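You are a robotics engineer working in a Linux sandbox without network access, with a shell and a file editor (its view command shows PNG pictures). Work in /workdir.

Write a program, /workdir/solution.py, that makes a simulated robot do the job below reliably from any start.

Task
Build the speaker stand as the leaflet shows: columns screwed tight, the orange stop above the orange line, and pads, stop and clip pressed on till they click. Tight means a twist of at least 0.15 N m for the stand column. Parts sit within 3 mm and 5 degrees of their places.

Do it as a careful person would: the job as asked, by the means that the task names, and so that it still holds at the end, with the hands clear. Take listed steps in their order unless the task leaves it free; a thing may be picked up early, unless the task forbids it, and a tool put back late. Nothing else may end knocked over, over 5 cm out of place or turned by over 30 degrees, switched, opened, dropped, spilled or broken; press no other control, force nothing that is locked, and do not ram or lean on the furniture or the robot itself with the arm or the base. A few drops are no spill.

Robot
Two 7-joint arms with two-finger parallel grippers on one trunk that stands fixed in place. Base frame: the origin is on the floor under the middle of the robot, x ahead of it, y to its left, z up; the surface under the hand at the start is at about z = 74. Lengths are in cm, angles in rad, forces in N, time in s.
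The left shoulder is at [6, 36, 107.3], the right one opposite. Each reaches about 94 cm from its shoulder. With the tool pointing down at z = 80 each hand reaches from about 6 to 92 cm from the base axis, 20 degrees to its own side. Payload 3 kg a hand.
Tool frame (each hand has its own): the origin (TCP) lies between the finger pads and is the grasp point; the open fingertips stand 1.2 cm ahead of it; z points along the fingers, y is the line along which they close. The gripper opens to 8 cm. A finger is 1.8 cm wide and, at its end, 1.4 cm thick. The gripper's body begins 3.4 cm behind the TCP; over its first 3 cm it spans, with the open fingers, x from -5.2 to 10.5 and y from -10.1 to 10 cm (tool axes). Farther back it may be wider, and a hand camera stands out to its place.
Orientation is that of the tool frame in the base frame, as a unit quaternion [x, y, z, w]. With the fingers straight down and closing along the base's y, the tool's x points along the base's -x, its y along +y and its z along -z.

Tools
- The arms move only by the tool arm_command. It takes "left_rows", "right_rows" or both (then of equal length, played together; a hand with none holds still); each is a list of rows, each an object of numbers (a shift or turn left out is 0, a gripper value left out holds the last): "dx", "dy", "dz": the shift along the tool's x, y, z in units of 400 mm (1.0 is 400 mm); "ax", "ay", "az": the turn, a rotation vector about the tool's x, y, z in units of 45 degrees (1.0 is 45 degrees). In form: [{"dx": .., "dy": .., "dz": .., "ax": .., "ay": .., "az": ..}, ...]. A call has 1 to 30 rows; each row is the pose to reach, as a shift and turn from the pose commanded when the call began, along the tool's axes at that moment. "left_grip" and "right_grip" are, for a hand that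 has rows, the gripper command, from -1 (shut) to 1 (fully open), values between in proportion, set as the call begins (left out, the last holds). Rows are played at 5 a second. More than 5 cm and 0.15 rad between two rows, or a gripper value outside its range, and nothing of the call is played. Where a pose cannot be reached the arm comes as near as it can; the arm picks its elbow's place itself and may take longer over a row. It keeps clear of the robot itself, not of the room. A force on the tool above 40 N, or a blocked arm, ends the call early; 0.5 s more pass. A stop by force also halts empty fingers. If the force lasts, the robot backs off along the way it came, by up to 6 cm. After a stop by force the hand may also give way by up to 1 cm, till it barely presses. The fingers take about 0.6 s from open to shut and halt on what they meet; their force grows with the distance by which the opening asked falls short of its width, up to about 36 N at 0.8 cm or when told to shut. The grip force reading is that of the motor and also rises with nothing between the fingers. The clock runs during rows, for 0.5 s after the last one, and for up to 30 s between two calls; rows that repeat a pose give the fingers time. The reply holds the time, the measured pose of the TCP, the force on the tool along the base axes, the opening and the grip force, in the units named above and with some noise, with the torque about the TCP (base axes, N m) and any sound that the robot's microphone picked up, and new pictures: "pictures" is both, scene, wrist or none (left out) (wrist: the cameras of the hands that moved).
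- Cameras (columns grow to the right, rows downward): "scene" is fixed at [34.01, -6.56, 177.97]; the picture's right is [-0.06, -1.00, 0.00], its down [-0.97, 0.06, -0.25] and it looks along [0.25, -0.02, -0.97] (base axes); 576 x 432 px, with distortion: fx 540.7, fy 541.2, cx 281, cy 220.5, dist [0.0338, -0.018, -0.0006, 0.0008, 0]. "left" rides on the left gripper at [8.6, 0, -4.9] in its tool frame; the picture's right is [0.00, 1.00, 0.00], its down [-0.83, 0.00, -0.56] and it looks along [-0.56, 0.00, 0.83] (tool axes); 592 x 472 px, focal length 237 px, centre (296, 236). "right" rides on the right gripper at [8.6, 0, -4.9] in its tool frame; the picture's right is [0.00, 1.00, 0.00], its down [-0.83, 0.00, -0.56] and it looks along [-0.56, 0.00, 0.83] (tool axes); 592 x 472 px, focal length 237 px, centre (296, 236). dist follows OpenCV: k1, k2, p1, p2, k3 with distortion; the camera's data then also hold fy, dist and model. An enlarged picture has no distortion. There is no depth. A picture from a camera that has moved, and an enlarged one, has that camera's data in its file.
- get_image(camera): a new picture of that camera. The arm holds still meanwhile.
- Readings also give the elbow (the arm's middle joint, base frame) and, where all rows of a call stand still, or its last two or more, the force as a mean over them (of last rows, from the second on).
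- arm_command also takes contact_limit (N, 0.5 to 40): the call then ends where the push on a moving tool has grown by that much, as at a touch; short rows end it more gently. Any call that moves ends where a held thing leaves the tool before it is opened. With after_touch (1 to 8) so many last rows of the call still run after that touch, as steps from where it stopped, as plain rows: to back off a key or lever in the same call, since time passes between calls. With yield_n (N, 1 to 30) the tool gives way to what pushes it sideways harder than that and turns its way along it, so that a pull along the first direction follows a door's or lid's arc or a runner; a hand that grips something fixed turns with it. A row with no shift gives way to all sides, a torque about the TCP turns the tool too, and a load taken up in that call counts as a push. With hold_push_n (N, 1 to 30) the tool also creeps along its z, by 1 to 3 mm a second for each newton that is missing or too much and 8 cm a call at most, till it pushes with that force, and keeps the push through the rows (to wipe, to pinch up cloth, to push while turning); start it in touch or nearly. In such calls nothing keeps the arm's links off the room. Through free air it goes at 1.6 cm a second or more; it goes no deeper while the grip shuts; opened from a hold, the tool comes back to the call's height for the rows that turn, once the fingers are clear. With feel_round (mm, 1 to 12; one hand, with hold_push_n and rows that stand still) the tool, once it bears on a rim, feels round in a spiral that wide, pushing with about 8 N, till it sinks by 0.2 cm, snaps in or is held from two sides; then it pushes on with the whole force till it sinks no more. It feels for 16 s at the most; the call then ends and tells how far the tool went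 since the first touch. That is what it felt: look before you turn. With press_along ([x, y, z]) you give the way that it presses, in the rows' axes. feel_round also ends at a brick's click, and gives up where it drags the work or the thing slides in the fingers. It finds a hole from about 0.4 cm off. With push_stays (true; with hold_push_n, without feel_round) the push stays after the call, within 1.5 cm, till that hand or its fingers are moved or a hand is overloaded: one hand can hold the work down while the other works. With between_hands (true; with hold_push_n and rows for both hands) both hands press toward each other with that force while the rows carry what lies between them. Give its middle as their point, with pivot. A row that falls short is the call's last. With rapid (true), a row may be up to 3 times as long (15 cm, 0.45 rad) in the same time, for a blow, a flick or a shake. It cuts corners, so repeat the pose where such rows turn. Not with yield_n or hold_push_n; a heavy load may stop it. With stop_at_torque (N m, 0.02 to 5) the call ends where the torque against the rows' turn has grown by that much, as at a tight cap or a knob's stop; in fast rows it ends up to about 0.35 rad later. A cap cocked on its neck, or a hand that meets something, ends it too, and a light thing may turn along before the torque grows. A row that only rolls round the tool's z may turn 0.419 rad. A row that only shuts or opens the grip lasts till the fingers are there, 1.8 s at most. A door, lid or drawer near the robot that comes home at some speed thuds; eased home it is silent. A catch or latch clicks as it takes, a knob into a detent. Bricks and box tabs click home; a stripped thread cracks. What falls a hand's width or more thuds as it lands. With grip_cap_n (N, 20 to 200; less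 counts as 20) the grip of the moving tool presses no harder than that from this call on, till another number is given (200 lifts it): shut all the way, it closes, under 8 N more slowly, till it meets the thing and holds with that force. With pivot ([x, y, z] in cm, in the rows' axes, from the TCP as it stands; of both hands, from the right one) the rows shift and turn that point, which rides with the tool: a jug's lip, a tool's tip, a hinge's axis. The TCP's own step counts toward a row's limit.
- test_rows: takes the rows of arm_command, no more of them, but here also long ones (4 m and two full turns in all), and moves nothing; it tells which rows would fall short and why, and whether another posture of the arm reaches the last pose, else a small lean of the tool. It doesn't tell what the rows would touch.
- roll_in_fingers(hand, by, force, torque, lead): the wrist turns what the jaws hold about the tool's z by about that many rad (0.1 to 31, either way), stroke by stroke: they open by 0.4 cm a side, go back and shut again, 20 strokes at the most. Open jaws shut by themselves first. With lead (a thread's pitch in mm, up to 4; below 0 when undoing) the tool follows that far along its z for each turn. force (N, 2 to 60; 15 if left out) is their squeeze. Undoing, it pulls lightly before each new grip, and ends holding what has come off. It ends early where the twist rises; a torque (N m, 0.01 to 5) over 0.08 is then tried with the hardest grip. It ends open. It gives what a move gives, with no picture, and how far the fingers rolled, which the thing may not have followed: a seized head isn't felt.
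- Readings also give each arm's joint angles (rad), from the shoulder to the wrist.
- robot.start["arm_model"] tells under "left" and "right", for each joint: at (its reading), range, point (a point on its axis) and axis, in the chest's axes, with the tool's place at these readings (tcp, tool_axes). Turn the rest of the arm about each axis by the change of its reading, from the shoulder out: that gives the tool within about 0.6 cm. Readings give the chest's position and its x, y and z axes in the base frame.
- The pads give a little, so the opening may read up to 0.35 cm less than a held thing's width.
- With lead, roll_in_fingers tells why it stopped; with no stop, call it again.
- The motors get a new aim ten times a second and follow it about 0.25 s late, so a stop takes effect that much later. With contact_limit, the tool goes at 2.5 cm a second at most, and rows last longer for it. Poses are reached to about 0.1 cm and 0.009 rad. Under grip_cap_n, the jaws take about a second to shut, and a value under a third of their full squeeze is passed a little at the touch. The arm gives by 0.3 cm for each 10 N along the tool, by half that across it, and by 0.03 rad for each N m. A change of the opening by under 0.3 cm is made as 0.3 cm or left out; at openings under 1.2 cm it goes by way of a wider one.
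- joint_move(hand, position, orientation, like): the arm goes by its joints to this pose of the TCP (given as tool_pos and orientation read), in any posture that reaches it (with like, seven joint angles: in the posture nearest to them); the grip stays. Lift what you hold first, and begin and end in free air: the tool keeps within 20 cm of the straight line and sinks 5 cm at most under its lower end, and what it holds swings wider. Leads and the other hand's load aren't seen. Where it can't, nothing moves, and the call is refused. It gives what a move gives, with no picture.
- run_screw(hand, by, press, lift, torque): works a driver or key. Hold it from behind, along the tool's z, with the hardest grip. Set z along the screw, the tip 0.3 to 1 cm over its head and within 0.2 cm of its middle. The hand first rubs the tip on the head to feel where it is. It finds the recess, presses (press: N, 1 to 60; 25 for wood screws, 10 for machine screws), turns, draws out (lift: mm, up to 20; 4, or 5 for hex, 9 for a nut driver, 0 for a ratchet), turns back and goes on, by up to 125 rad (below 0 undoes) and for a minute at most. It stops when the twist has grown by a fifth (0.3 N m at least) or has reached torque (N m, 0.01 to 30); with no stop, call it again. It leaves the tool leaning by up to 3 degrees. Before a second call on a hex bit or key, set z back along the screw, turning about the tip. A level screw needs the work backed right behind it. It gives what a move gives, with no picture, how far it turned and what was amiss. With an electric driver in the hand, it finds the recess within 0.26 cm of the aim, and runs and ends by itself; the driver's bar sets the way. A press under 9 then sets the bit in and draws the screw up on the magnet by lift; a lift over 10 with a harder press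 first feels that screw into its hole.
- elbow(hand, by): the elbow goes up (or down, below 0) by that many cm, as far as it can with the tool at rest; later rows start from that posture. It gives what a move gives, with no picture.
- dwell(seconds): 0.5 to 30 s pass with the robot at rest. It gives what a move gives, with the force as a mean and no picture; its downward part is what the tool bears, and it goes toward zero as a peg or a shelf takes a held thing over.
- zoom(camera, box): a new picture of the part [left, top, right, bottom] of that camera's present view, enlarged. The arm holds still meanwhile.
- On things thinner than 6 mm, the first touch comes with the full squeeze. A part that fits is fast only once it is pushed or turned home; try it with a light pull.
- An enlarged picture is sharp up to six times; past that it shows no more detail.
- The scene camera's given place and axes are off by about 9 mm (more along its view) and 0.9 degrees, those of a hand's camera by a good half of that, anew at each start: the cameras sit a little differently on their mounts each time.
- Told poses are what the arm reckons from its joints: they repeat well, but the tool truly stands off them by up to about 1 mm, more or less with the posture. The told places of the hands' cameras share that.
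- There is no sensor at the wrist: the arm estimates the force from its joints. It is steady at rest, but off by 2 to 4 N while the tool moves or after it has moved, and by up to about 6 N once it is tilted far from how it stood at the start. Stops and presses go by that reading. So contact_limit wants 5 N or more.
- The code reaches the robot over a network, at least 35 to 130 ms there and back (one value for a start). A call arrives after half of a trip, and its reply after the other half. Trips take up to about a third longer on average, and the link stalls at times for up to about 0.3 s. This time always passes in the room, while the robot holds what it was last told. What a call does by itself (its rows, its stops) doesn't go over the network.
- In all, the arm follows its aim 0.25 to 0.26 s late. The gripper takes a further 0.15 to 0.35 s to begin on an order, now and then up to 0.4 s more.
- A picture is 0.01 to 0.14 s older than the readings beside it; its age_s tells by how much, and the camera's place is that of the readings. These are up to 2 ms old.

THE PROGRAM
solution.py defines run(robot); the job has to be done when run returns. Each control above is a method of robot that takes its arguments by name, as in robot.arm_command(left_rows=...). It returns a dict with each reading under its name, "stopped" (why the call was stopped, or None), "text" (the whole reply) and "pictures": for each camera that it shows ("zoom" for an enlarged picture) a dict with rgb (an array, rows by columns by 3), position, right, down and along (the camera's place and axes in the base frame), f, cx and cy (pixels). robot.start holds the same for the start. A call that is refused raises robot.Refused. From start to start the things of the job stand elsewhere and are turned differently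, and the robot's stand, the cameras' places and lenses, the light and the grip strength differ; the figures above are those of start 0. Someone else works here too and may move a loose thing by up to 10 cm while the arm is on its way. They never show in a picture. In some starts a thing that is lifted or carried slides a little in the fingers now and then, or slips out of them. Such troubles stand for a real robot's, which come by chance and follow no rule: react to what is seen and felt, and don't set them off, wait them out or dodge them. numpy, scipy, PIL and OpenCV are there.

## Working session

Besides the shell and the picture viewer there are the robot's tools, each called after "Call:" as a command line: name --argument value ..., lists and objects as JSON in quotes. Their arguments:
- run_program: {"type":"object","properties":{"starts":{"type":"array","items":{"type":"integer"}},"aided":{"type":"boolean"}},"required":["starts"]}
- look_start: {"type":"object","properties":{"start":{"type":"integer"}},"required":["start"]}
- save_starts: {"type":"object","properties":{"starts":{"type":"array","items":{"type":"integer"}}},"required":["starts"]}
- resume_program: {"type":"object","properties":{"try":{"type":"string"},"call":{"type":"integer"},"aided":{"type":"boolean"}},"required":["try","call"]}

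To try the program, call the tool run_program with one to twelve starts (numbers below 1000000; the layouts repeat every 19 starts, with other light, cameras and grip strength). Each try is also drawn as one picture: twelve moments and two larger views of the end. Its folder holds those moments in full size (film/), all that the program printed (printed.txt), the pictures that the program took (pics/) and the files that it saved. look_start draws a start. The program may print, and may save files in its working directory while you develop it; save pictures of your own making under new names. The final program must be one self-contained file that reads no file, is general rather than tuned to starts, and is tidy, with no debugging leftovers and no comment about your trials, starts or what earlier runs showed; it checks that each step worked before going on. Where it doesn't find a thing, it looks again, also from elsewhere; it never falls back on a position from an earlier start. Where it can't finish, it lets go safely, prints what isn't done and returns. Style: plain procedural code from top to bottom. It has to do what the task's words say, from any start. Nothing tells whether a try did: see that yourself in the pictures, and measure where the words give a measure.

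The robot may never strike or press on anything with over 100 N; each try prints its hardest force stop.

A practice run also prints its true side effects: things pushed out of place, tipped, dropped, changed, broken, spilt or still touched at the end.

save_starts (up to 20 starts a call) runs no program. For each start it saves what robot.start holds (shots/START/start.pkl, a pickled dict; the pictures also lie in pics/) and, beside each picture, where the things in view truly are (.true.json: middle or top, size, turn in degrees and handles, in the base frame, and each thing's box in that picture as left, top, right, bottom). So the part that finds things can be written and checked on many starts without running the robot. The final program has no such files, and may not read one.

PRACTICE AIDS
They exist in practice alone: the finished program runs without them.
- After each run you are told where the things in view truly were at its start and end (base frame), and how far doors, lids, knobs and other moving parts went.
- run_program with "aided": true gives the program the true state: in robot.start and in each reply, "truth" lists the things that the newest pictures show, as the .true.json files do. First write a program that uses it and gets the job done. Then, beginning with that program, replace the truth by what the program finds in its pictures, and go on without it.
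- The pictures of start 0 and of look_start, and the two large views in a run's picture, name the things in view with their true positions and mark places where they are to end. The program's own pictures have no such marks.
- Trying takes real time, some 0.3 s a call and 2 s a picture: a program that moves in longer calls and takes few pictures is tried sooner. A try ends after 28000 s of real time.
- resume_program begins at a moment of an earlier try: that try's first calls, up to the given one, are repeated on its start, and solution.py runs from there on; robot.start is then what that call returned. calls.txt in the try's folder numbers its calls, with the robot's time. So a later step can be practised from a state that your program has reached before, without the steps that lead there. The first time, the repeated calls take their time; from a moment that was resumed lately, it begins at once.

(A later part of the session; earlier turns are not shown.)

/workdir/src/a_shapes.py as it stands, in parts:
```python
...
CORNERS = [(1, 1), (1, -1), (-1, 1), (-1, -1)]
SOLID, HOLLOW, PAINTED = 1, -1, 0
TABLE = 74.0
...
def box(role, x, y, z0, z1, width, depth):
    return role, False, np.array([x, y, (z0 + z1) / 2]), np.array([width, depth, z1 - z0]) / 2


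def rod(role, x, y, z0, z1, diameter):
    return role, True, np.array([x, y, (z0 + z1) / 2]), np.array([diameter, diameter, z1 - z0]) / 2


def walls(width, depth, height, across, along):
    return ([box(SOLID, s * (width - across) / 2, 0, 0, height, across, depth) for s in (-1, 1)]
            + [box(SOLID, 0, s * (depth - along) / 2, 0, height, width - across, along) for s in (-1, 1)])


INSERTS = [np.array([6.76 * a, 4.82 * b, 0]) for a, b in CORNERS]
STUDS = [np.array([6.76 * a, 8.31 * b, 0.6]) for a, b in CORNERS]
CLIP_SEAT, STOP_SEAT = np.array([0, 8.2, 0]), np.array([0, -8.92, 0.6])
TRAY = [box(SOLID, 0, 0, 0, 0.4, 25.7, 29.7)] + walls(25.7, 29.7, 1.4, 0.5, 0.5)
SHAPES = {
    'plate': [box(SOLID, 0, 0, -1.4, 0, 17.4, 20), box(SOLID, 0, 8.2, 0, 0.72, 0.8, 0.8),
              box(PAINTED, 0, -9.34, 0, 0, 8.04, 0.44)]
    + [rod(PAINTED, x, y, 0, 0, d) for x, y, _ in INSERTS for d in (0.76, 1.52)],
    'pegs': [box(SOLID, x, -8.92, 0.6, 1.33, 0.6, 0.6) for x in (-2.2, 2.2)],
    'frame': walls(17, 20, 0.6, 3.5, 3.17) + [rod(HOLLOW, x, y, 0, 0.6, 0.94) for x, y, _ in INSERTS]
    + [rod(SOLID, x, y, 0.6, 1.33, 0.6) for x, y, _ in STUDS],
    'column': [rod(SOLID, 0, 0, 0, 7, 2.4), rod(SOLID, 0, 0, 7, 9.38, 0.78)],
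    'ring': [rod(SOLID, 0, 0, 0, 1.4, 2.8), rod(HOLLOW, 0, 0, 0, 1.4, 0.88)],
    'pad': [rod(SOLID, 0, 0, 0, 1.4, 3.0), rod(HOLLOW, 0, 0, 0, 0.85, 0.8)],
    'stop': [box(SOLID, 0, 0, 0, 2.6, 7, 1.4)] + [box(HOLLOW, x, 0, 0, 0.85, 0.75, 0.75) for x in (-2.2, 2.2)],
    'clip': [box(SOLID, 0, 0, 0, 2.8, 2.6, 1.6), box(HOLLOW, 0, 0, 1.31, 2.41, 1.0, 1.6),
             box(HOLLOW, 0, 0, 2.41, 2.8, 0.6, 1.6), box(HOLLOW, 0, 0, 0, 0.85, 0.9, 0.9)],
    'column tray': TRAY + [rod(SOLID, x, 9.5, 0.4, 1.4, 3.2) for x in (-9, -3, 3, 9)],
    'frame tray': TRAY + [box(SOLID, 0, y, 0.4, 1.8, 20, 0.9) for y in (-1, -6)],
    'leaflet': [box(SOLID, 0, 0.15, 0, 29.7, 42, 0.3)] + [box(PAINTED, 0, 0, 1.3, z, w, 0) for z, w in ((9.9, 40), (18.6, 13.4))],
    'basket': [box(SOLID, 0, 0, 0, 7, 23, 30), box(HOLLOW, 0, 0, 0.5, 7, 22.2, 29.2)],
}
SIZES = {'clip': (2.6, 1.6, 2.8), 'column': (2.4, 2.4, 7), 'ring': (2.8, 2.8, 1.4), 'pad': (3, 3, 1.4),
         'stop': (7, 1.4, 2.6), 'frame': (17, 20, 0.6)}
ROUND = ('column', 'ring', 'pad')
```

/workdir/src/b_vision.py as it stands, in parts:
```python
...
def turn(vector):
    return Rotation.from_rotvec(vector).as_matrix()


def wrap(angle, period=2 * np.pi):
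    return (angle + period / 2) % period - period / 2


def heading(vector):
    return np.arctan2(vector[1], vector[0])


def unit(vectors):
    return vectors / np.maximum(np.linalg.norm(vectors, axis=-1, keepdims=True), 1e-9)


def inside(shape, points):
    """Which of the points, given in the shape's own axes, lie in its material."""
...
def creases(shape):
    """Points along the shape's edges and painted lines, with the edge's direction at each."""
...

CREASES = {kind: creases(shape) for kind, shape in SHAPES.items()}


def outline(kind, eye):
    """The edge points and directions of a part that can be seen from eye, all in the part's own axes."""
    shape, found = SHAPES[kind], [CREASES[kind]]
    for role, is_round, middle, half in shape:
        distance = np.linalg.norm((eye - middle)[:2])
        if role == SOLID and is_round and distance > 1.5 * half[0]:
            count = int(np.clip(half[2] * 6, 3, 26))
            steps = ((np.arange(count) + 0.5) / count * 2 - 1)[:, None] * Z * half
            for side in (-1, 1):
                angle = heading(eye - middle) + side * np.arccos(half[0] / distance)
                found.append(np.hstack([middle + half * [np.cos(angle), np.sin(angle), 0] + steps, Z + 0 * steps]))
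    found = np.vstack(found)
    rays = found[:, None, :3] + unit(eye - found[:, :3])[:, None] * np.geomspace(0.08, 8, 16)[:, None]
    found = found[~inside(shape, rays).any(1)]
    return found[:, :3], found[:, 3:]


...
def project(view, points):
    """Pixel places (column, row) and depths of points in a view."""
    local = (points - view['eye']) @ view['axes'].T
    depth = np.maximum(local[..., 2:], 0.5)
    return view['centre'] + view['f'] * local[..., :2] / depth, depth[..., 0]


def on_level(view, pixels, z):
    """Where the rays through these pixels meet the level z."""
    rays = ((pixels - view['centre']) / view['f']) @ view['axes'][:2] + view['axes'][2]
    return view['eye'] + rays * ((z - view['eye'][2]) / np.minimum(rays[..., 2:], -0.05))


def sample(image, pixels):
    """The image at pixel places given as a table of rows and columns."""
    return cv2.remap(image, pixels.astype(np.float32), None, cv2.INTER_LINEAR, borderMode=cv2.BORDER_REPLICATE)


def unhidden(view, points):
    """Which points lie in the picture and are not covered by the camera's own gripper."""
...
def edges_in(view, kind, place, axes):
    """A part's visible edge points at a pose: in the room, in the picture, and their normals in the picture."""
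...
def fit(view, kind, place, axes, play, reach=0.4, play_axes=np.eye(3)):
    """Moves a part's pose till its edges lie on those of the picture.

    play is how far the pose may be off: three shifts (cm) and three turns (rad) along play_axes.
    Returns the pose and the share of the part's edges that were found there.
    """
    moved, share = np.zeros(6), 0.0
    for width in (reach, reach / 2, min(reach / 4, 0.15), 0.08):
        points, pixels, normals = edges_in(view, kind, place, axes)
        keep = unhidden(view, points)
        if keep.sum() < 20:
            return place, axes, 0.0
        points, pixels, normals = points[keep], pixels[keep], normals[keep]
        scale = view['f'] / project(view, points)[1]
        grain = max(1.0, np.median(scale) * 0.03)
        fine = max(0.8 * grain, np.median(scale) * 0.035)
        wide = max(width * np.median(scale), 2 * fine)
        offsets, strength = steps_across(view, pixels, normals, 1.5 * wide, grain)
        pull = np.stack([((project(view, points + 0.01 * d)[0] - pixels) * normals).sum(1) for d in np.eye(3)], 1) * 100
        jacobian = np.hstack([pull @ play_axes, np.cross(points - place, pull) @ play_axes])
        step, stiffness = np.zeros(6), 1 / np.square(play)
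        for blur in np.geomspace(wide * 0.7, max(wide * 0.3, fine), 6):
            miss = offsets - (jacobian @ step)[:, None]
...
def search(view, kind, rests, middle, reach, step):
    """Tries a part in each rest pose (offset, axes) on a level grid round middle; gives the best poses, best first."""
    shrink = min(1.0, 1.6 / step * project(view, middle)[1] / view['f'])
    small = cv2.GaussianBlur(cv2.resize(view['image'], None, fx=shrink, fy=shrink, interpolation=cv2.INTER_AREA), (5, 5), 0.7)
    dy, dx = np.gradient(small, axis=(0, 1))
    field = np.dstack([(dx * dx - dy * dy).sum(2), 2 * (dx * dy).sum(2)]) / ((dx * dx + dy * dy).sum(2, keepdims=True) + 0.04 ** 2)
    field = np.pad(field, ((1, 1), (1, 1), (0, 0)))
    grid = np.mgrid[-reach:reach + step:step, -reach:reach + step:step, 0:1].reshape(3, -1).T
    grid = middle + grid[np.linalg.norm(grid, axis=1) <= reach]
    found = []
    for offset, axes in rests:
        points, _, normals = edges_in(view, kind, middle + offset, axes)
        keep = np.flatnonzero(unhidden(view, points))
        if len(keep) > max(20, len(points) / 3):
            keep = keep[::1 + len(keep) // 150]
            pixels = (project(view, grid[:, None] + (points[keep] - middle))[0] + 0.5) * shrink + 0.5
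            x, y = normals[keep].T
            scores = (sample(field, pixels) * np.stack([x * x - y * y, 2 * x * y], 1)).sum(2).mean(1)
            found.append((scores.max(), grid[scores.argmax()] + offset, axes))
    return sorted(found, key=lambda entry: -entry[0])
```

```bash
cd /workdir; mkdir -p old && cp -r src old/src1 && python3 - <<'E'
import re
s=open('src/a_shapes.py').read()
i=s.index("INSERTS = ")
s=s[:i]+'''INSERTS = [np.array([6.76 * a, 4.82 * b, 0]) for a, b in CORNERS]
STUDS = [np.array([6.76 * a, 8.31 * b, 0.6]) for a, b in CORNERS]
CLIP_SEAT, FRAME_SEAT, STOP_SEAT = np.array([0, 8.2, 0]), np.array([0, 0, 8.4]), np.array([0, -8.92, 0.6])
PEGS = [box(SOLID, x, -8.92, 0.6, 1.33, 0.6, 0.6) for x in (-2.2, 2.2)]
TRAY = [box(SOLID, 0, 0, 0, 0.4, 25.7, 29.7)] + walls(25.7, 29.7, 1.4, 0.5, 0.5)
BARE_SHAPES = {
    'plate': [box(SOLID, 0, 0, -1.4, 0, 17.4, 20), box(SOLID, 0, 8.2, 0, 0.72, 0.8, 0.8),
              box(PAINTED, 0, -9.34, 0, 0, 8.04, 0.44)]
    + [rod(PAINTED, x, y, 0, 0, d) for x, y, _ in INSERTS for d in (0.76, 1.52)],
    'frame': walls(17, 20, 0.6, 3.5, 3.17) + PEGS + [rod(HOLLOW, x, y, 0, 0.6, 0.94) for x, y, _ in INSERTS]
    + [rod(SOLID, x, y, 0.6, 1.33, 0.6) for x, y, _ in STUDS],
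    'pegs': PEGS,
    'column': [rod(SOLID, 0, 0, 0, 7, 2.4), rod(SOLID, 0, 0, 7, 9.38, 0.78)],
    'ring': [rod(SOLID, 0, 0, 0, 1.4, 2.8), rod(HOLLOW, 0, 0, 0, 1.4, 0.88)],
    'pad': [rod(SOLID, 0, 0, 0, 1.4, 3.0), rod(HOLLOW, 0, 0, 0, 0.85, 0.8)],
    'stop': [box(SOLID, 0, 0, 0, 2.6, 7, 1.4)] + [box(HOLLOW, x, 0, 0, 0.85, 0.75, 0.75) for x in (-2.2, 2.2)],
    'clip': [box(SOLID, 0, 0, 0, 2.8, 2.6, 1.6), box(HOLLOW, 0, 0, 1.31, 2.41, 1.0, 1.6),
             box(HOLLOW, 0, 0, 2.41, 2.8, 0.6, 1.6), box(HOLLOW, 0, 0, 0, 0.85, 0.9, 0.9)],
    'column tray': TRAY + [rod(SOLID, x, 9.5, 0.4, 1.4, 3.2) for x in (-9, -3, 3, 9)],
    'frame tray': TRAY + [box(SOLID, 0, y, 0.4, 1.8, 20, 0.9) for y in (-1, -6)],
    'leaflet': [box(SOLID, 0, 0.15, 0, 29.7, 42, 0.3), box(PAINTED, 0, 0, 1.3, 9.9, 40, 0),
                box(PAINTED, 0, 0, 1.3, 18.6, 13.4, 0)],
    'basket': walls(23, 30, 7, 0.4, 0.4),
    'hand': [box(SOLID, 0, 0, -3, 1.2, 3, 5), box(SOLID, 2.5, 0, -12, -2.5, 18, 22), rod(SOLID, 0, 0, -38, -10, 16)],
}
SIZES = {'clip': (2.6, 1.6, 2.8), 'column': (2.4, 2.4, 7), 'ring': (2.8, 2.8, 1.4), 'pad': (3, 3, 1.4),
         'stop': (7, 1.4, 2.6)}
ROUND, CLICKING = ('column', 'ring', 'pad'), ('clip', 'pad', 'stop')
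ENTRY = {'clip': 0.72, 'column': 0.85, 'ring': 2.38, 'frame': 1.0, 'pad': 0.73, 'stop': 0.73}
SHAPES, CREASES = {}, {}
'''
open('src/a_shapes.py','w').write(s)

s=open('src/b_vision.py').read()
s=s.replace('''CREASES = {kind: creases(shape) for kind, shape in SHAPES.items()}


''','''def blocked(shape, points, eye, margin):
    """Which points the shape's solids hide from eye, all in the shape's own axes."""
    rays, hidden = unit(eye - points) + 1e-9, np.zeros(len(points), bool)
    for role, is_round, middle, half in shape:
        if role == SOLID:
            start = points - middle
            low, high = (-half - start) / rays, (half - start) / rays
            enter, leave = np.minimum(low, high).max(1), np.maximum(low, high).min(1)
            if is_round:
                flat = (rays[:, :2] ** 2).sum(1)
                nearest = -(start * rays)[:, :2].sum(1) / flat
                spare = half[0] ** 2 - ((start + nearest[:, None] * rays)[:, :2] ** 2).sum(1)
                chord = np.sqrt(np.maximum(spare, 0) / flat)
                enter, leave = np.maximum(enter, nearest - chord), np.minimum(leave, nearest + chord)
            hidden |= np.minimum(leave, np.linalg.norm(eye - points, axis=1)) > np.maximum(enter, margin) + 0.03
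    return hidden


''')
s=s.replace('''    rays = found[:, None, :3] + unit(eye - found[:, :3])[:, None] * np.geomspace(0.08, 8, 16)[:, None]
    found = found[~inside(shape, rays).any(1)]
''','''    found = found[~blocked(shape, found[:, :3], eye, 0.03)]
''')
i=s.index("def on_level"); j=s.index("def sample")
s=s[:i]+s[j:]
s=s.replace('''def unit(vectors):''','''def lattice(xs, ys, zs):
    return np.stack(np.meshgrid(xs, ys, zs), -1).reshape(-1, 3).astype(float)


def unit(vectors):''')
s=s.replace('''        keep = unhidden(view, points)
        if keep.sum() < 20:''','''        keep = unhidden(view, points)
        for thing in view['screens']:
            if thing['kind'] != kind and (thing['kind'], kind) != ('frame', 'pegs'):
                local = (np.vstack([points, view['eye']]) - thing['place']) @ thing['axes']
                keep &= ~blocked(SHAPES[thing['kind']], local[:-1], local[-1], 0.6)
        if keep.sum() < max(20, len(keep) / 8):''')
s=s.replace('''    grid = np.mgrid[-reach:reach + step:step, -reach:reach + step:step, 0:1].reshape(3, -1).T
''','''    grid = lattice(*[np.arange(-reach, reach + step, step)] * 2, 0)
''')
s=s.replace("if len(keep) > max(20, len(points) / 3):","if len(keep) > max(20, len(points) / 8):")
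open('src/b_vision.py','w').write(s)
E
cat > src/c_world.py <<'E'


# ---------------------------------------------------------------- recognising things

THINGS = []
FOUND = {'plate': 0.4, 'frame': 0.4, 'column': 0.5, 'ring': 0.5, 'pad': 0.5, 'stop': 0.5, 'clip': 0.5,
         'column tray': 0.35, 'frame tray': 0.35, 'leaflet': 0.3, 'basket': 0.3}


def known(*kinds):
    return [thing for thing in THINGS if thing['kind'] in kinds]


def all_but(*things):
    return [thing for thing in THINGS if not any(thing is left_out for left_out in things)]


def middle_of(thing):
    return thing['place'] + thing['axes'][:, 2] * SIZES.get(thing['kind'], (0, 0, 0))[2] / 2


def points_of(thing):
    return thing['place'] + CREASES[thing['kind']][:, :3] @ thing['axes'].T


def gaps(points, things):
    """For each solid of the things, how near the points come to it (below 0: how deep they are in it)."""
    found = [9.0]
    for thing in things:
        local = (points - thing['place']) @ thing['axes']
        low, high = local.min(0), local.max(0)
        for role, is_round, middle, half in SHAPES[thing['kind']]:
            if role == SOLID and (np.maximum(low - middle, middle - high) - half).max() < 3:
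                out = np.abs(local - middle)
                out = np.stack([np.hypot(out[:, 0], out[:, 1]), out[:, 2]], 1) - half[1:] if is_round else out - half
                found.append((np.linalg.norm(np.maximum(out, 0), axis=1) + np.minimum(out.max(1), 0)).min())
    return np.array(found)


def levels_at(place):
    """The heights of the level faces on which a small part could lie at this place."""
    levels, covered = [], False
    for kind, half, rise in (('plate', (8.7, 10), 0), ('column tray', (13, 15), 0.4), ('frame tray', (13, 15), 0.4),
                             ('frame', (8.5, 10), 0.6)):
        thing = known(kind)[0]
        if (np.abs((place - thing['place']) @ thing['axes'])[:2] < half).all():
            levels.append(thing['place'][2] + rise)
            covered |= kind != 'frame'
    return levels if covered else [TABLE] + levels


def resting(kind, axes):
    """The offset of a small part's place from the point of a level under its middle, when it touches that level."""
    return Z * (np.abs(axes[2]) @ SIZES[kind]) / 2 - axes[:, 2] * SIZES[kind][2] / 2


def rests_of(kind, toppled):
    """The ways a thing may stand or lie, as (offset from the point of the level under its middle, axes)."""
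    def turned(first, last, step, tip=np.eye(3)):
        return [turn(Z * np.radians(angle)) @ tip for angle in np.arange(first, last, step)]

    if kind not in SIZES:
        every = {'plate': turned(0, 360, 3), 'frame': turned(0, 180, 3), 'basket': turned(-102, -77, 3),
                 'leaflet': turned(-108, -71, 3, turn(-0.49 * X))}.get(kind, turned(-106, -73, 2))
        return [(0 * Z, axes) for axes in every]
    step, last = {'clip': 12, 'stop': 6, 'column': 5}.get(kind, 15), 1 if kind in ROUND else 180
    every = turned(0, last, step)
    if toppled or kind == 'clip':
        every += turned(0, 360, step, turn(X * np.pi / 2))
    if toppled and kind in CLICKING:
        every += turned(0, last, step, turn(X * np.pi))
    if toppled and kind == 'clip':
        every += turned(0, 360, step, turn(Y * np.pi / 2))
    return [(resting(kind, axes), axes) for axes in every]


def tinted(view, kind):
    """Where the picture has the colour of this kind of part."""
    red, green, blue = np.moveaxis(cv2.blur(view['image'], (3, 3)), 2, 0)
    warm, yellow = red - green, green - blue
    return {'ring': (warm < -0.17) & (yellow < -0.2), 'stop': warm > 0.33,
            'pad': (warm > 0.14) & (warm < 0.4) & (yellow > 0.18),
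            'column': (np.abs(warm) < 0.16) & (yellow > -0.15) & (yellow < 0.3),
            'clip': (np.abs(warm) < 0.12) & (yellow > -0.05) & (yellow < 0.19) & (green > np.median(green) + 0.05)
            }[kind].astype(np.float32)


def recognise(view, kind, rests, middle, reach, least=0.0, rise=0.1):
    """The thing that fits the picture best within reach of middle; its 'share' tells how well."""
    small = kind in SIZES
    play = [0.5, 0.5, 0.3, 0.03, 0.03, 0.1] if kind == 'frame' else [0.5, 0.5, rise, 0.01, 0.01, 0.1]
    best = dict(kind=kind, place=middle, axes=np.eye(3), share=0.0)
    for score, place, axes in search(view, kind, rests, middle, reach, 0.2 if small or reach < 3 else 0.45)[:3]:
        if score > least:
            place, axes, share = fit(view, kind, place, axes, play, 0.3 if small else 0.6)
            if share > best['share']:
                best.update(place=place, axes=axes, share=share)
    return best


def recheck(view, thing, reach=1.5, rise=0.1):
    """Recognises a thing near the pose that it is thought to have."""
    angles = (0,) if thing['kind'] in ROUND else (0, -0.15, 0.15) if thing['kind'] in SIZES else (0, -0.04, 0.04)
    return recognise(view, thing['kind'], [(0 * Z, turn(Z * angle) @ thing['axes']) for angle in angles],
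                     thing['place'], reach, rise=rise)


def scan(view, kind, middle, reach, toppled):
    """Whatever in the picture looks like a thing of this kind within reach of middle."""
    rests = rests_of(kind, toppled)
    if kind not in SIZES:
        levels = {'plate': [1.4], 'frame': [1.7, 10] if toppled else [1.7]}.get(kind, [0])
        return [recognise(view, kind, rests, np.r_[middle[:2], TABLE + level], reach) for level in levels]
    colour, found = tinted(view, kind), []
    dy, dx = np.gradient(cv2.GaussianBlur(view['image'], (0, 0), 1.2), axis=(0, 1))
    busy = np.float32(np.sqrt((dx * dx + dy * dy).sum(2)) > 0.03) * cv2.dilate(colour, np.ones((3, 3)))
    patch = lattice(*[np.linspace(-2, 2, 17)] * 2, 1)[None]
    for shift in lattice(*[np.arange(-reach, reach + 1, 3)] * 2, 0):
        for level in levels_at(middle + shift):
            spot = np.r_[(middle + shift)[:2], level]
            pixels = project(view, spot + patch)[0]
            if unhidden(view, spot + Z) and sample(colour, pixels).mean() > 0.06 and sample(busy, pixels).mean() > 0.04:
                standing = [(offset + Z * (kind == 'column' and axes[2, 2] > 0.5), axes) for offset, axes in rests]
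                found.append(recognise(view, kind, standing, spot, 2.3, 0.2))
    for thing in found:
        centre = middle_of(thing)
        body = centre + 0.7 * (edges_in(view, kind, thing['place'], thing['axes'])[0] - centre)
        thing['share'] *= min(1, 2 * sample(colour, project(view, body[None])[0]).mean())
        thing['share'] *= gaps(centre[None], known('plate', 'frame')).min() > -0.45
    return found
E
cat > src/d_arms.py <<'E'


# ---------------------------------------------------------------- moving the arms

ARMS, SHUNNED = [], []
FINGER = np.vstack([lattice((-0.9, 0, 0.9), (0, thick / 2, thick), z)
                    for z, thick in ((1.2, 1.4), (0.2, 1.4), (-0.8, 1.5), (-2, 2.2), (-3, 2.8))])
BODY = np.vstack([lattice(np.linspace(-3.2, 3.2, 5), np.linspace(-10, 10, 13), -3.4),
                  lattice(np.linspace(4.5, 10.5, 5), np.linspace(-4.5, 4.5, 7), -3.4),
                  lattice((-5.2, 5.2), np.linspace(-10, 10, 7), (-6.4, -10)), lattice(10.5, (-4.5, 0, 4.5), -8),
                  lattice((-5, 0, 5), (-5, 0, 5), np.arange(-14, -38, -4))])
LONGEST_STRETCH = 71.0
YAWS = np.radians(np.arange(0, 360, 15))


def other(arm):
    return ARMS[arm is ARMS[0]]


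def down(yaw, tilt=0.0):
    """Tool axes with the fingers downward; a tilt above 0 raises the camera's side."""
    return turn(Z * yaw) @ np.diag([-1.0, 1.0, -1.0]) @ turn(Y * tilt)


def stretch_of(arm, place, axes):
    """How far the wrist has to be from the shoulder for this pose of the tool."""
    flange = (place - 20.7 * axes[:, 2] - arm['shoulder']) @ axes
    return np.hypot(np.hypot(flange[0], flange[1]) - 8.8, flange[2])


def swing_of(arm, place, axes):
    """How far the wrist stands from the middle of its roll at this pose of the tool."""
    return wrap(heading(axes[:, 1]) - np.pi / 2 - heading(place - arm['shoulder']) + arm['side'] * np.pi / 4)


def effort(arm, place, axes, opening, things):
    """A cost for a pose of the tool: it grows near the arm's limits and near the things, and is infinite beyond."""
    if abs(axes[2, 1]) > 0.12 or axes[2, 2] > -0.2:
        return np.inf
    tilt, stretch, swing = np.arccos(min(-axes[2, 2], 1)), stretch_of(arm, place, axes), swing_of(arm, place, axes)
    if stretch > LONGEST_STRETCH or abs(swing) > 2.7 - 0.5 * tilt:
        return np.inf
    finger = FINGER + Y * opening / 2
    fingers = gaps(place + np.vstack([finger, finger * [1, -1, 1]]) @ axes.T, things)
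    body = gaps(place + BODY @ axes.T, things)
    if fingers.min() < -0.15 or body.min() < 0.3:
        return np.inf
    failed = sum(name == arm['name'] and np.linalg.norm(place - where) < 8 and np.trace(axes.T @ how) > 2.8
                 for name, where, how in SHUNNED)
    return (4 * tilt + 0.2 * swing ** 2 + 0.1 * max(stretch - 65, 0) ** 2 + 10 * failed
            + 20 * (np.maximum(0.6 - fingers, 0) ** 2).sum() + (np.maximum(2 - body, 0) ** 2).sum())


def cheapest(options, what):
    """Of options that begin with a cost, the cheapest one without its cost."""
    best = min(options, key=lambda option: option[0], default=(np.inf,))
    if best[0] == np.inf:
        raise RuntimeError(f'no way to {what}')
    return best[1:]


def take_readings(reply):
    """Notes where the arms and their loads are; raises if a load has left the fingers."""
    for arm in ARMS:
        arm.update(place=np.array(reply[arm['name'] + '_tool_pos'], float), opening=reply[arm['name'] + '_opening'],
                   axes=Rotation.from_quat(reply[arm['name'] + '_orientation']).as_matrix())
    for arm in ARMS:
        part = arm['load']
        if part:
            part.update(place=arm['place'] + arm['axes'] @ arm['offset'], axes=arm['axes'] @ arm['lie'])
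            if arm['opening'] < arm['width'] - 0.7:
                part['seen'], arm['load'] = False, None
                raise RuntimeError(f"the {part['kind']} slipped out of the fingers")
    return reply


def play(arm, rows, **options):
    """Plays rows for one arm and notes a click."""
    reply = arm['robot'].arm_command(**{arm['name'] + '_rows': rows}, **options)
    arm['clicked'] |= 'snap' in reply['text']
    return take_readings(reply)


def set_fingers(arm, opening, most_force=200):
    play(arm, [{}], grip_cap_n=most_force, **{arm['name'] + '_grip': float(np.clip(opening / 4 - 1, -1, 1))})


def poses_between(arm, place, axes, end, end_axes, step):
    """Tool poses that take the tool, or its load, straight to the end, turning the way that the wrist allows."""
    spin = (swing_of(arm, end, end_axes) + heading(end - arm['shoulder'])
            - swing_of(arm, place, axes) - heading(place - arm['shoulder']))
    rest = Rotation.from_matrix(axes.T @ turn(-Z * spin) @ end_axes).as_rotvec()
    pivot = arm['offset'] if arm['load'] else np.zeros(3)
    way = end + end_axes @ pivot - place - axes @ pivot
    count = 1 + int(max(np.linalg.norm(way) / step, (abs(spin) + np.linalg.norm(rest)) / 0.13))
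    shares = np.arange(1, count + 1) / count
    turns = [turn(Z * spin * share) @ axes @ turn(rest * share) for share in shares]
    return [(place + (axes - now) @ pivot + way * share, now) for share, now in zip(shares, turns)]


def slide(arm, place, axes, step=3.5, **options):
    """Moves the tool straight toward a pose, step by step; gives the reason if it was stopped."""
    for _ in range(6):
        poses = poses_between(arm, arm['place'], arm['axes'], place, axes, step)
        rows = [np.r_[(where - arm['place']) @ arm['axes'] / 40,
                      Rotation.from_matrix(arm['axes'].T @ how).as_rotvec() / (np.pi / 4)] for where, how in poses[:23]]
        reply = play(arm, [dict(zip(('dx', 'dy', 'dz', 'ax', 'ay', 'az'), row.tolist())) for row in rows], **options)
        if reply['stopped'] or len(poses) <= 23 or 'out of reach' in reply['text']:
            return reply['stopped']


def move(arm, place, axes, step=3.5, slack=0.3, **options):
    """Moves the tool straight to a pose; raises, and shuns the pose from then on, if it does not get there."""
    for _ in range(3):
        stopped = slide(arm, place, axes, step, **options)
        if np.linalg.norm(arm['place'] - place) < slack and np.trace(arm['axes'].T @ axes) > 3 - (slack / 8) ** 2:
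            return
        if stopped and ('contact_limit' not in options or arm['place'][2] < place[2]):
            break
    if stopped or np.linalg.norm(arm['place'] - place) > max(slack, 0.4) or np.trace(arm['axes'].T @ axes) < 2.99:
        SHUNNED.append((arm['name'], place, axes))
        raise RuntimeError(f"the {arm['name']} hand did not get to its place")


def rise(arm, height):
    slide(arm, arm['place'] + Z * height, arm['axes'], 1.5)


def travel(arm, place, axes):
    """Goes up, across and down to a pose, at the lowest height that keeps the hand and its load clear."""
    finger = FINGER + Y * arm['opening'] / 2
    cloud = [BODY, finger, finger * [1, -1, 1]]
    if arm['load']:
        load = (points_of(arm['load']) - arm['place']) @ arm['axes']
        cloud += [load, load + arm['axes'][2] * -0.9]
    things, options = all_but(arm['load']) + [other(arm)], []
    for height in np.arange(max(arm['place'][2], place[2]), 112, 1.5):
        start, end = np.r_[arm['place'][:2], height], np.r_[place[:2], height]
        cost = 0.1 * height
        for where, how in poses_between(arm, start, arm['axes'], end, axes, 2.5):
            cost += (np.maximum(1.8 - gaps(where + np.vstack(cloud) @ how.T, things), 0) ** 2).sum()
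            cost += 0.3 * max(stretch_of(arm, where, how) - LONGEST_STRETCH, 0)
        options.append((cost, start, end))
        if cost < 0.1 * height + 0.15:
            break
    start, end = cheapest(options, 'cross the table')
    if start[2] > arm['place'][2] + 0.3:
        move(arm, start, arm['axes'], slack=3)
    if end[2] > place[2] + 0.3:
        move(arm, end, axes, slack=3)
    move(arm, place, axes)


def park(arm):
    place = np.array([40.0, 50 * arm['side'], 100])
    if np.linalg.norm(arm['place'] - place) > 2:
        travel(arm, place, down(0))
E
cat > src/e_look.py <<'E'


# ---------------------------------------------------------------- looking

def view_of(arm, picture):
    """A picture with the camera's pose as the robot tells it."""
    screens = known('plate', 'frame', 'leaflet', 'basket')
    return dict(eye=np.array(picture['position'], float), f=picture['f'], tool=(arm['place'], arm['axes']),
                axes=np.array([picture['right'], picture['down'], picture['along']], float),
                centre=np.array([picture['cx'], picture['cy']]) - 0.5, opening=arm['opening'],
                image=np.log(picture['rgb'].astype(np.float32) + 25),
                screens=[thing for thing in screens if thing['seen']] + [arm['load']] * bool(arm['load']) + [other(arm)])


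def trimmed(view, trim):
    """The view with its camera shifted and turned on its mount by trim."""
    axes = view['tool'][1]
    return dict(view, eye=view['eye'] + axes @ trim[:3], axes=view['axes'] @ turn(axes @ trim[3:6]).T)


def foresee(arm, place, axes):
    """The geometry of the whole view that the arm's camera has at a pose of the tool."""
    first = trimmed(arm['first view'], arm['trim'])
    change = axes @ first['tool'][1].T
    return dict(first, eye=place + change @ (first['eye'] - first['tool'][0]), axes=first['axes'] @ change.T,
                tool=(place, axes), opening=arm['opening'])


def photograph(arm, points):
    """A new picture of the arm's camera, enlarged to show these points."""
    whole = foresee(arm, arm['place'], arm['axes'])
    size = np.array(whole['image'].shape[1::-1], float)
    pixels = np.clip(project(whole, points)[0], 0, size)
    low, high = pixels.min(0), pixels.max(0)
    half = size * np.clip(1.15 * ((high - low) / size).max(), 0.17, 1) / 2
    centre = np.clip((low + high) / 2, half, size - half)
    corners = np.r_[centre - half, centre + half].round().astype(int).tolist()
    return view_of(arm, arm['robot'].zoom(camera=arm['name'], box=corners)['pictures']['zoom'])


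def look(arm, points, margin=0.0):
    points = np.vstack([points + margin * (a * X + b * Y) for a, b in CORNERS])
    return trimmed(photograph(arm, points), arm['trim'])


def go_to_look(arms, target, height, side=0.0, tilt=0.2):
    """Brings one of the arms to where its camera sees target from that height, from about that side; gives the arm."""
    options = []
    for arm in arms:
        for angle in wrap(YAWS):
            axes = down(heading(target - arm['shoulder']) - arm['side'] * (side + angle), tilt)
            view = foresee(arm, np.zeros(3), axes)
            ray = view['axes'][2] - 0.15 * view['axes'][1]
            place = target + ray * height / ray[2] - view['eye']
            cost = effort(arm, place, axes, 8, THINGS) + 3 * abs(angle) + 0.1 * abs(target[1] - 20 * arm['side'])
            options.append((cost, arm, place, axes))
    arm, place, axes = cheapest(options, 'look there')
    park(other(arm))
    if np.linalg.norm(arm['place'] - place) > 1:
        travel(arm, place, axes)
    if arm['opening'] < 7:
        set_fingers(arm, 8)
    return arm


def face_frame(arm, frame):
    """Turns the frame's axes so that its pegs are where the picture shows them; tells whether that was plain."""
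    ways, shares = (frame['axes'], frame['axes'] @ turn(Z * np.pi)), []
    for axes in ways:
        view = look(arm, points_of(dict(frame, kind='pegs', axes=axes)), 1.5)
        shares.append(fit(view, 'pegs', frame['place'], axes, [0.1, 0.1, 0.05, 0.002, 0.002, 0.005], 0.2)[2])
    frame['axes'] = ways[np.argmax(shares)]
    return max(shares) > 0.25 and 0 < min(shares) < 0.6 * max(shares)


def find(kind, middles, reach, arms=ARMS, toppled=False):
    """Looks round these places, from one side after another, till every thing of this kind has been seen."""
    for side, tilt in ((0, 0.15), (1.6, 0.3), (-0.9, 0.1)):
        for middle in middles:
            missing = [thing for thing in known(kind) if not thing['seen']]
            if not missing:
                return
            target = np.r_[middle[:2], TABLE + 1]
            try:
                arm = go_to_look(arms, target, 33, side, tilt)
            except RuntimeError as trouble:
                print(trouble)
                continue
            view = look(arm, target[None], reach + (2 if kind in SIZES else 12))
            found = scan(view, kind, target, reach, toppled)
            found += [recheck(view, thing, rise=0.3) for thing in missing if toppled]
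            for thing in sorted(found, key=lambda thing: -thing['share']):
                others = [middle_of(seen) for seen in known(*SIZES) if seen['seen'] and kind in SIZES]
                fresh = all(np.linalg.norm((middle_of(thing) - centre)[:2]) > 2.6 for centre in others)
                if missing and thing['share'] > FOUND[kind] and fresh and (kind != 'frame' or face_frame(arm, thing)):
                    missing.pop(0).update(thing, seen=True, fast=False)


def locate(arm, thing, rise=0.1):
    """Corrects a thing's pose from a close look and tells by how much; raises if it is not there any more."""
    found = recheck(look(arm, points_of(thing), 1.5), thing, rise=rise)
    if found['share'] < 0.8 * FOUND[thing['kind']]:
        thing['seen'] = False
        raise RuntimeError(f"the {thing['kind']} is not where it was")
    moved = np.linalg.norm(found['place'] - thing['place'])
    thing.update(found)
    return moved


def note_load(arm, part):
    arm.update(load=part, offset=(part['place'] - arm['place']) @ arm['axes'], lie=arm['axes'].T @ part['axes'])


def locate_load(arm):
    """Measures how the held part lies in the fingers."""
    part = arm['load']
    view = look(arm, points_of(part), 0.6)
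    tries = [fit(view, part['kind'], part['place'] + arm['axes'][:, 2] * slid, part['axes'],
                 [0.15, 0.08, 0.25, 0.015, 0.04, 0.015], 0.3, arm['axes']) for slid in (0, 0.4, -0.4, 0.8)]
    place, axes, share = max(zip((0.05, 0, 0, 0), tries), key=lambda entry: entry[0] + entry[1][2])[1]
    if share < 0.3:
        raise RuntimeError(f"the {part['kind']} lies badly in the fingers")
    part.update(place=place, axes=axes)
    note_load(arm, part)


def calibrate(arm, plate):
    """Finds how the camera sits on its mount, and the plate's pose, from views of the plate from several sides."""
    views = []
    for side, tilt, height in ((0, 0.0, 28), (-1.1, 0.1, 20), (0, 0.6, 23), (0.3, -0.15, 17), (1.2, 0.1, 20), (2.4, 0.3, 24)):
        go_to_look([arm], plate['place'], height, side, tilt)
        views.append(photograph(arm, plate['place'] + lattice((-14, 14), (-14, 14), 0)))
    marks = CREASES['plate'][CREASES['plate'][:, 2] == 0][::7, :3]

    def misses(guess):
        errors = [guess[:3] / 0.6, guess[3:6] / 0.01, [(guess[8] - TABLE - 1.4) / 0.02]]
        for view, shown, pixels, depth in sightings:
            expected = project(trimmed(view, guess), guess[6:9] + shown @ turn(Z * guess[9]).T)[0]
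            errors.append(((expected - pixels) * depth[:, None] / view['f']).ravel() / 0.1)
        return np.concatenate(errors)

    guess = np.r_[np.zeros(6), plate['place'], heading(plate['axes'][:, 0])]
    for reach in (2.5, 0.6, 0.3):
        sightings = []
        rests = [(Z * z * reach, turn(Z * (guess[9] + angle))) for angle in (-0.03, 0, 0.03) for z in (-0.4, 0, 0.4)]
        for view in views:
            seen = trimmed(view, guess)
            tries = [fit(seen, 'plate', place, axes, [1, 1, 1, 0.02, 0.02, 0.05])
                     for _, place, axes in search(seen, 'plate', rests, guess[6:9], reach, 0.25)[:3]]
            place, axes, share = max(tries, key=lambda entry: entry[2], default=(0, 0, 0))
            if share > FOUND['plate']:
                shown = marks[unhidden(seen, place + marks @ axes.T)]
                sightings.append((view, shown, *project(seen, place + shown @ axes.T)))
        guess = least_squares(misses, guess, loss='soft_l1').x
    if len(sightings) < 5 or np.sqrt(np.mean(misses(guess)[7:] ** 2)) > 0.6:
        plate['seen'] = False
        raise RuntimeError('the views of the plate do not agree')
    arm['trim'] = guess[:6]
    plate.update(place=guess[6:9], axes=turn(Z * guess[9]))
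E
cat > src/f_work.py <<'E'


# ---------------------------------------------------------------- taking and putting

SPARE_OPENING = 1.3


def grips_of(kind):
    """The ways to hold a part: the tool's place and axes in the part's axes, the width held, and a cost."""
    if kind == 'frame':
        return [(np.array([x, 0, 1.25]), down(yaw), 3.5, 0) for x in (-6.75, 6.75) for yaw in (np.pi / 2, -np.pi / 2)]
    width, depth, height = SIZES[kind]
    hub, grips = Z * {'column': 5.9, 'stop': 1.6}.get(kind, height / 2), []
    for yaw, span in ((0, depth), (np.pi / 2, width))[:1 if kind in ROUND else 2]:
        for tilt in YAWS:
            for shallow in (0, 0.6)[:2 if kind == 'clip' else 1]:
                axes = down(yaw, tilt)
                grips.append((hub - axes[:, 2] * (0.85 + 0.3 * abs(np.sin(2 * tilt)) + shallow), axes, span,
                              6 * shallow + 4 * (span > 5)))
    return grips


def ways_to_carry(arm, parts, goals, most_tilt, guards=()):
    """For each grip, the cheapest way for this arm to take one of the parts to one of the goals (place, axes, cost)."""
    kind, ways = parts[0]['kind'], []
    spins = [turn(Z * angle) for angle in (YAWS if kind in ROUND else (0,) if kind == 'frame' else (0, np.pi))]
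    for at, grip, width, cost in grips_of(kind):
        def cost_at(place, axes, things):
            return effort(arm, place + axes @ at, axes @ grip, min(width + SPARE_OPENING, 8), things)

        take = min(((cost_at(part['place'], part['axes'] @ spin, all_but(part)), part, spin)
                    for part in parts for spin in spins), key=lambda option: option[0])
        if take[0] < np.inf:
            puts = [(extra + cost_at(place, axes @ spin, all_but(take[1]) + list(guards)), place, axes @ spin)
                    for place, axes, extra in goals for spin in spins if -(axes @ spin @ grip)[2, 2] > np.cos(most_tilt)]
            put = min(puts, key=lambda option: option[0], default=(np.inf, None, None))
            ways.append((cost + take[0] + put[0], arm, take[1], take[2], (at, grip, width), put[1], put[2]))
    return ways


def pick(arm, part, spin, at, grip, width):
    """Takes a part with this grip, once two looks in a row agree on where it lies, and lifts it."""
    part['axes'] = part['axes'] @ spin
    park(other(arm))
    for attempt in range(5):
        travel(arm, part['place'] + part['axes'] @ at + 6 * Z, part['axes'] @ grip)
        if attempt == 0:
            set_fingers(arm, width + SPARE_OPENING)
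        if locate(arm, part) < 0.15 and attempt:
            break
    place, axes = part['place'] + part['axes'] @ at, part['axes'] @ grip
    if effort(arm, place, axes, min(width + SPARE_OPENING, 8), all_but(part)) == np.inf:
        raise RuntimeError(f"there is no room for this grip on the {part['kind']}")
    move(arm, place + 3.3 * Z, axes)
    move(arm, place, axes, 0.3, contact_limit=10)
    set_fingers(arm, 0, 20 if part['kind'] == 'ring' else 200)
    if not -0.55 < arm['opening'] - width < 0.25:
        part['seen'] = False
        SHUNNED.append((arm['name'], place, axes))
        raise RuntimeError(f"the fingers did not get hold of the {part['kind']}")
    arm.update(width=arm['opening'], origin=(part['place'], part['axes']), clicked=False)
    note_load(arm, part)
    rise(arm, 2.5)


def tool_for(arm, place, axes, height=0.0):
    """The pose of the tool that brings its load this height above a pose."""
    axes = axes @ arm['lie'].T
    return place - axes @ arm['offset'] + Z * height, axes


def let_go(arm):
    arm['load'] = None
    set_fingers(arm, arm['width'] + SPARE_OPENING)
    rise(arm, 6)


def set_down(arm, place, axes):
    """Puts the load down at a pose; where it has come to rest has to be seen afresh."""
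    part = arm['load']
    travel(arm, *tool_for(arm, place, axes, 2.5))
    slide(arm, *tool_for(arm, place, axes, -0.3), 0.15, contact_limit=6)
    part['seen'] = False
    let_go(arm)


def restand(parts, near):
    """Puts a part that cannot go straight to its seat on a free spot: upright, or else lying toward the robot."""
    kind, goals = parts[0]['kind'], []
    spots = [known('plate')[0]['place']] + [tray['place'] + tray['axes'] @ spot for tray in known('column tray', 'frame tray')
                                            for spot in lattice((-6, 0, 6), (-9, -3, 3, 9), 0.4)]
    room = lattice(*[np.linspace(-1, 1, 7) * (max(SIZES[kind]) / 2 + 2)] * 2, 0.7)
    spots = [spot for spot in spots if gaps(spot + room, all_but(parts[0])).min() > 0.5]
    for spot in sorted(spots, key=lambda spot: np.linalg.norm(spot - near))[:3]:
        for yaw in YAWS:
            tips = [(X * np.pi / 2, 20), (X * (np.pi / 2 + 0.26), 20)]
            tips += [(X * 0.26, 0), (Y * 0.26, 0)][:0 if kind == 'column' else 1 if kind in ROUND else 2]
            for tip, cost in tips:
                axes = turn(Z * yaw) @ turn(tip)
                cost += 0.2 * np.linalg.norm(spot - near) + 6 * (1 + axes[0, 2]) * (cost > 0)
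                goals.append((spot + resting(kind, axes), axes, cost))
    ways = [way for arm in ARMS for way in ways_to_carry(arm, parts[:1], goals, 1.1)]
    arm, part, spin, grip, place, axes = cheapest(ways, f'take the {kind}')
    pick(arm, part, spin, *grip)
    set_down(arm, place, axes)


# ---------------------------------------------------------------- seating and fastening

def seat_place(base, seat):
    return base['place'] + base['axes'] @ seat


def height_in_seat(part, base, seat):
    """How high a part stands over its seat; infinite if it stands beside the seat or askew."""
    offset, axes = (part['place'] - base['place']) @ base['axes'] - seat, base['axes'].T @ part['axes']
    square = part['kind'] in ROUND or (axes[0, 0] if part['kind'] == 'frame' else abs(axes[0, 0])) > np.cos(0.1)
    return offset[2] if np.linalg.norm(offset[:2]) < 0.35 and axes[2, 2] > np.cos(0.08) and square else np.inf


def is_engaged(part, base, seat):
    return height_in_seat(part, base, seat) < ENTRY[part['kind']] - (0.15 if part['kind'] == 'column' else 0.3)


def fingertip_poses(arm, point, yaws, tilts, things):
    """Poses, with their costs, in which the shut fingers touch a point from above."""
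    options = []
    for axes in (down(yaw, tilt) for yaw in yaws for tilt in tilts):
        place = point - axes @ [0.6 * np.sign(-axes[2, 0].round(2)), 0, 1.2]
        options.append((effort(arm, place + 0.7 * Z, axes, 0, things), dict(kind='hand', place=place, axes=axes)))
    return options


def guard_for(arm, frame, seat):
    """The pose in which this arm holds the frame down on its own side, leaning away from the other arm's work."""
    side = np.sign(frame['axes'][1, 0]) * arm['side']
    point = seat_place(frame, np.array([6.6 * side, -1.5 * np.sign(seat[1]), 0.6]))
    yaws = heading(-side * frame['axes'][:, 0]) + np.linspace(-0.9, 0.9, 7)
    options = fingertip_poses(arm, point, yaws, (-0.3, -0.4, -0.5), THINGS)
    return cheapest([(cost + 8 * (pose['axes'][:, 2] @ frame['axes'][:, 0]) * side, pose) for cost, pose in options],
                    'hold the frame down')[0]


def bear_down(arm, pose, force, **options):
    """Sets the shut fingertips down gently at a pose and presses straight down."""
    travel(arm, pose['place'] + 3 * Z, pose['axes'])
    set_fingers(arm, 0)
    move(arm, pose['place'] + 1.2 * Z, pose['axes'])
    slide(arm, pose['place'] - 0.4 * Z, pose['axes'], 0.15, contact_limit=6)
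    play(arm, [{}] * 12, hold_push_n=force, press_along=(-arm['axes'][2]).tolist(), **options)
    if abs(arm['place'][2] - pose['place'][2]) > 0.8:
        raise RuntimeError('the fingertips do not bear where they should')


def hold_frame(arm, base, seat):
    if base['kind'] == 'frame':
        bear_down(arm, guard_for(arm, base, seat), 14, push_stays=True)


def release_frame(arm, base):
    if base['kind'] == 'frame':
        rise(arm, 5)


def insert(arm, base, seat, spin):
    """Lines the load up over its seat by sight, feels it in and presses it home."""
    part = arm['load']
    entry, force = ENTRY[part['kind']], 29 if part['kind'] in CLICKING else 8

    def over_seat(height):
        return tool_for(arm, seat_place(base, seat), base['axes'] @ spin, height)

    locate_load(arm)
    travel(arm, *over_seat(entry + 3))
    locate(arm, base)
    hold_frame(other(arm), base, seat)
    for _ in range(3):
        for _ in range(3):
            move(arm, *over_seat(entry + 1))
            locate_load(arm)
            locate(arm, base)
            if np.linalg.norm(over_seat(entry + 1)[0] - arm['place']) < 0.3:
                break
        move(arm, *over_seat(entry + 0.4), 0.5, slack=0.05)
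        slide(arm, *over_seat(0.4 if part['kind'] == 'column' else 0), 0.15, contact_limit=6)
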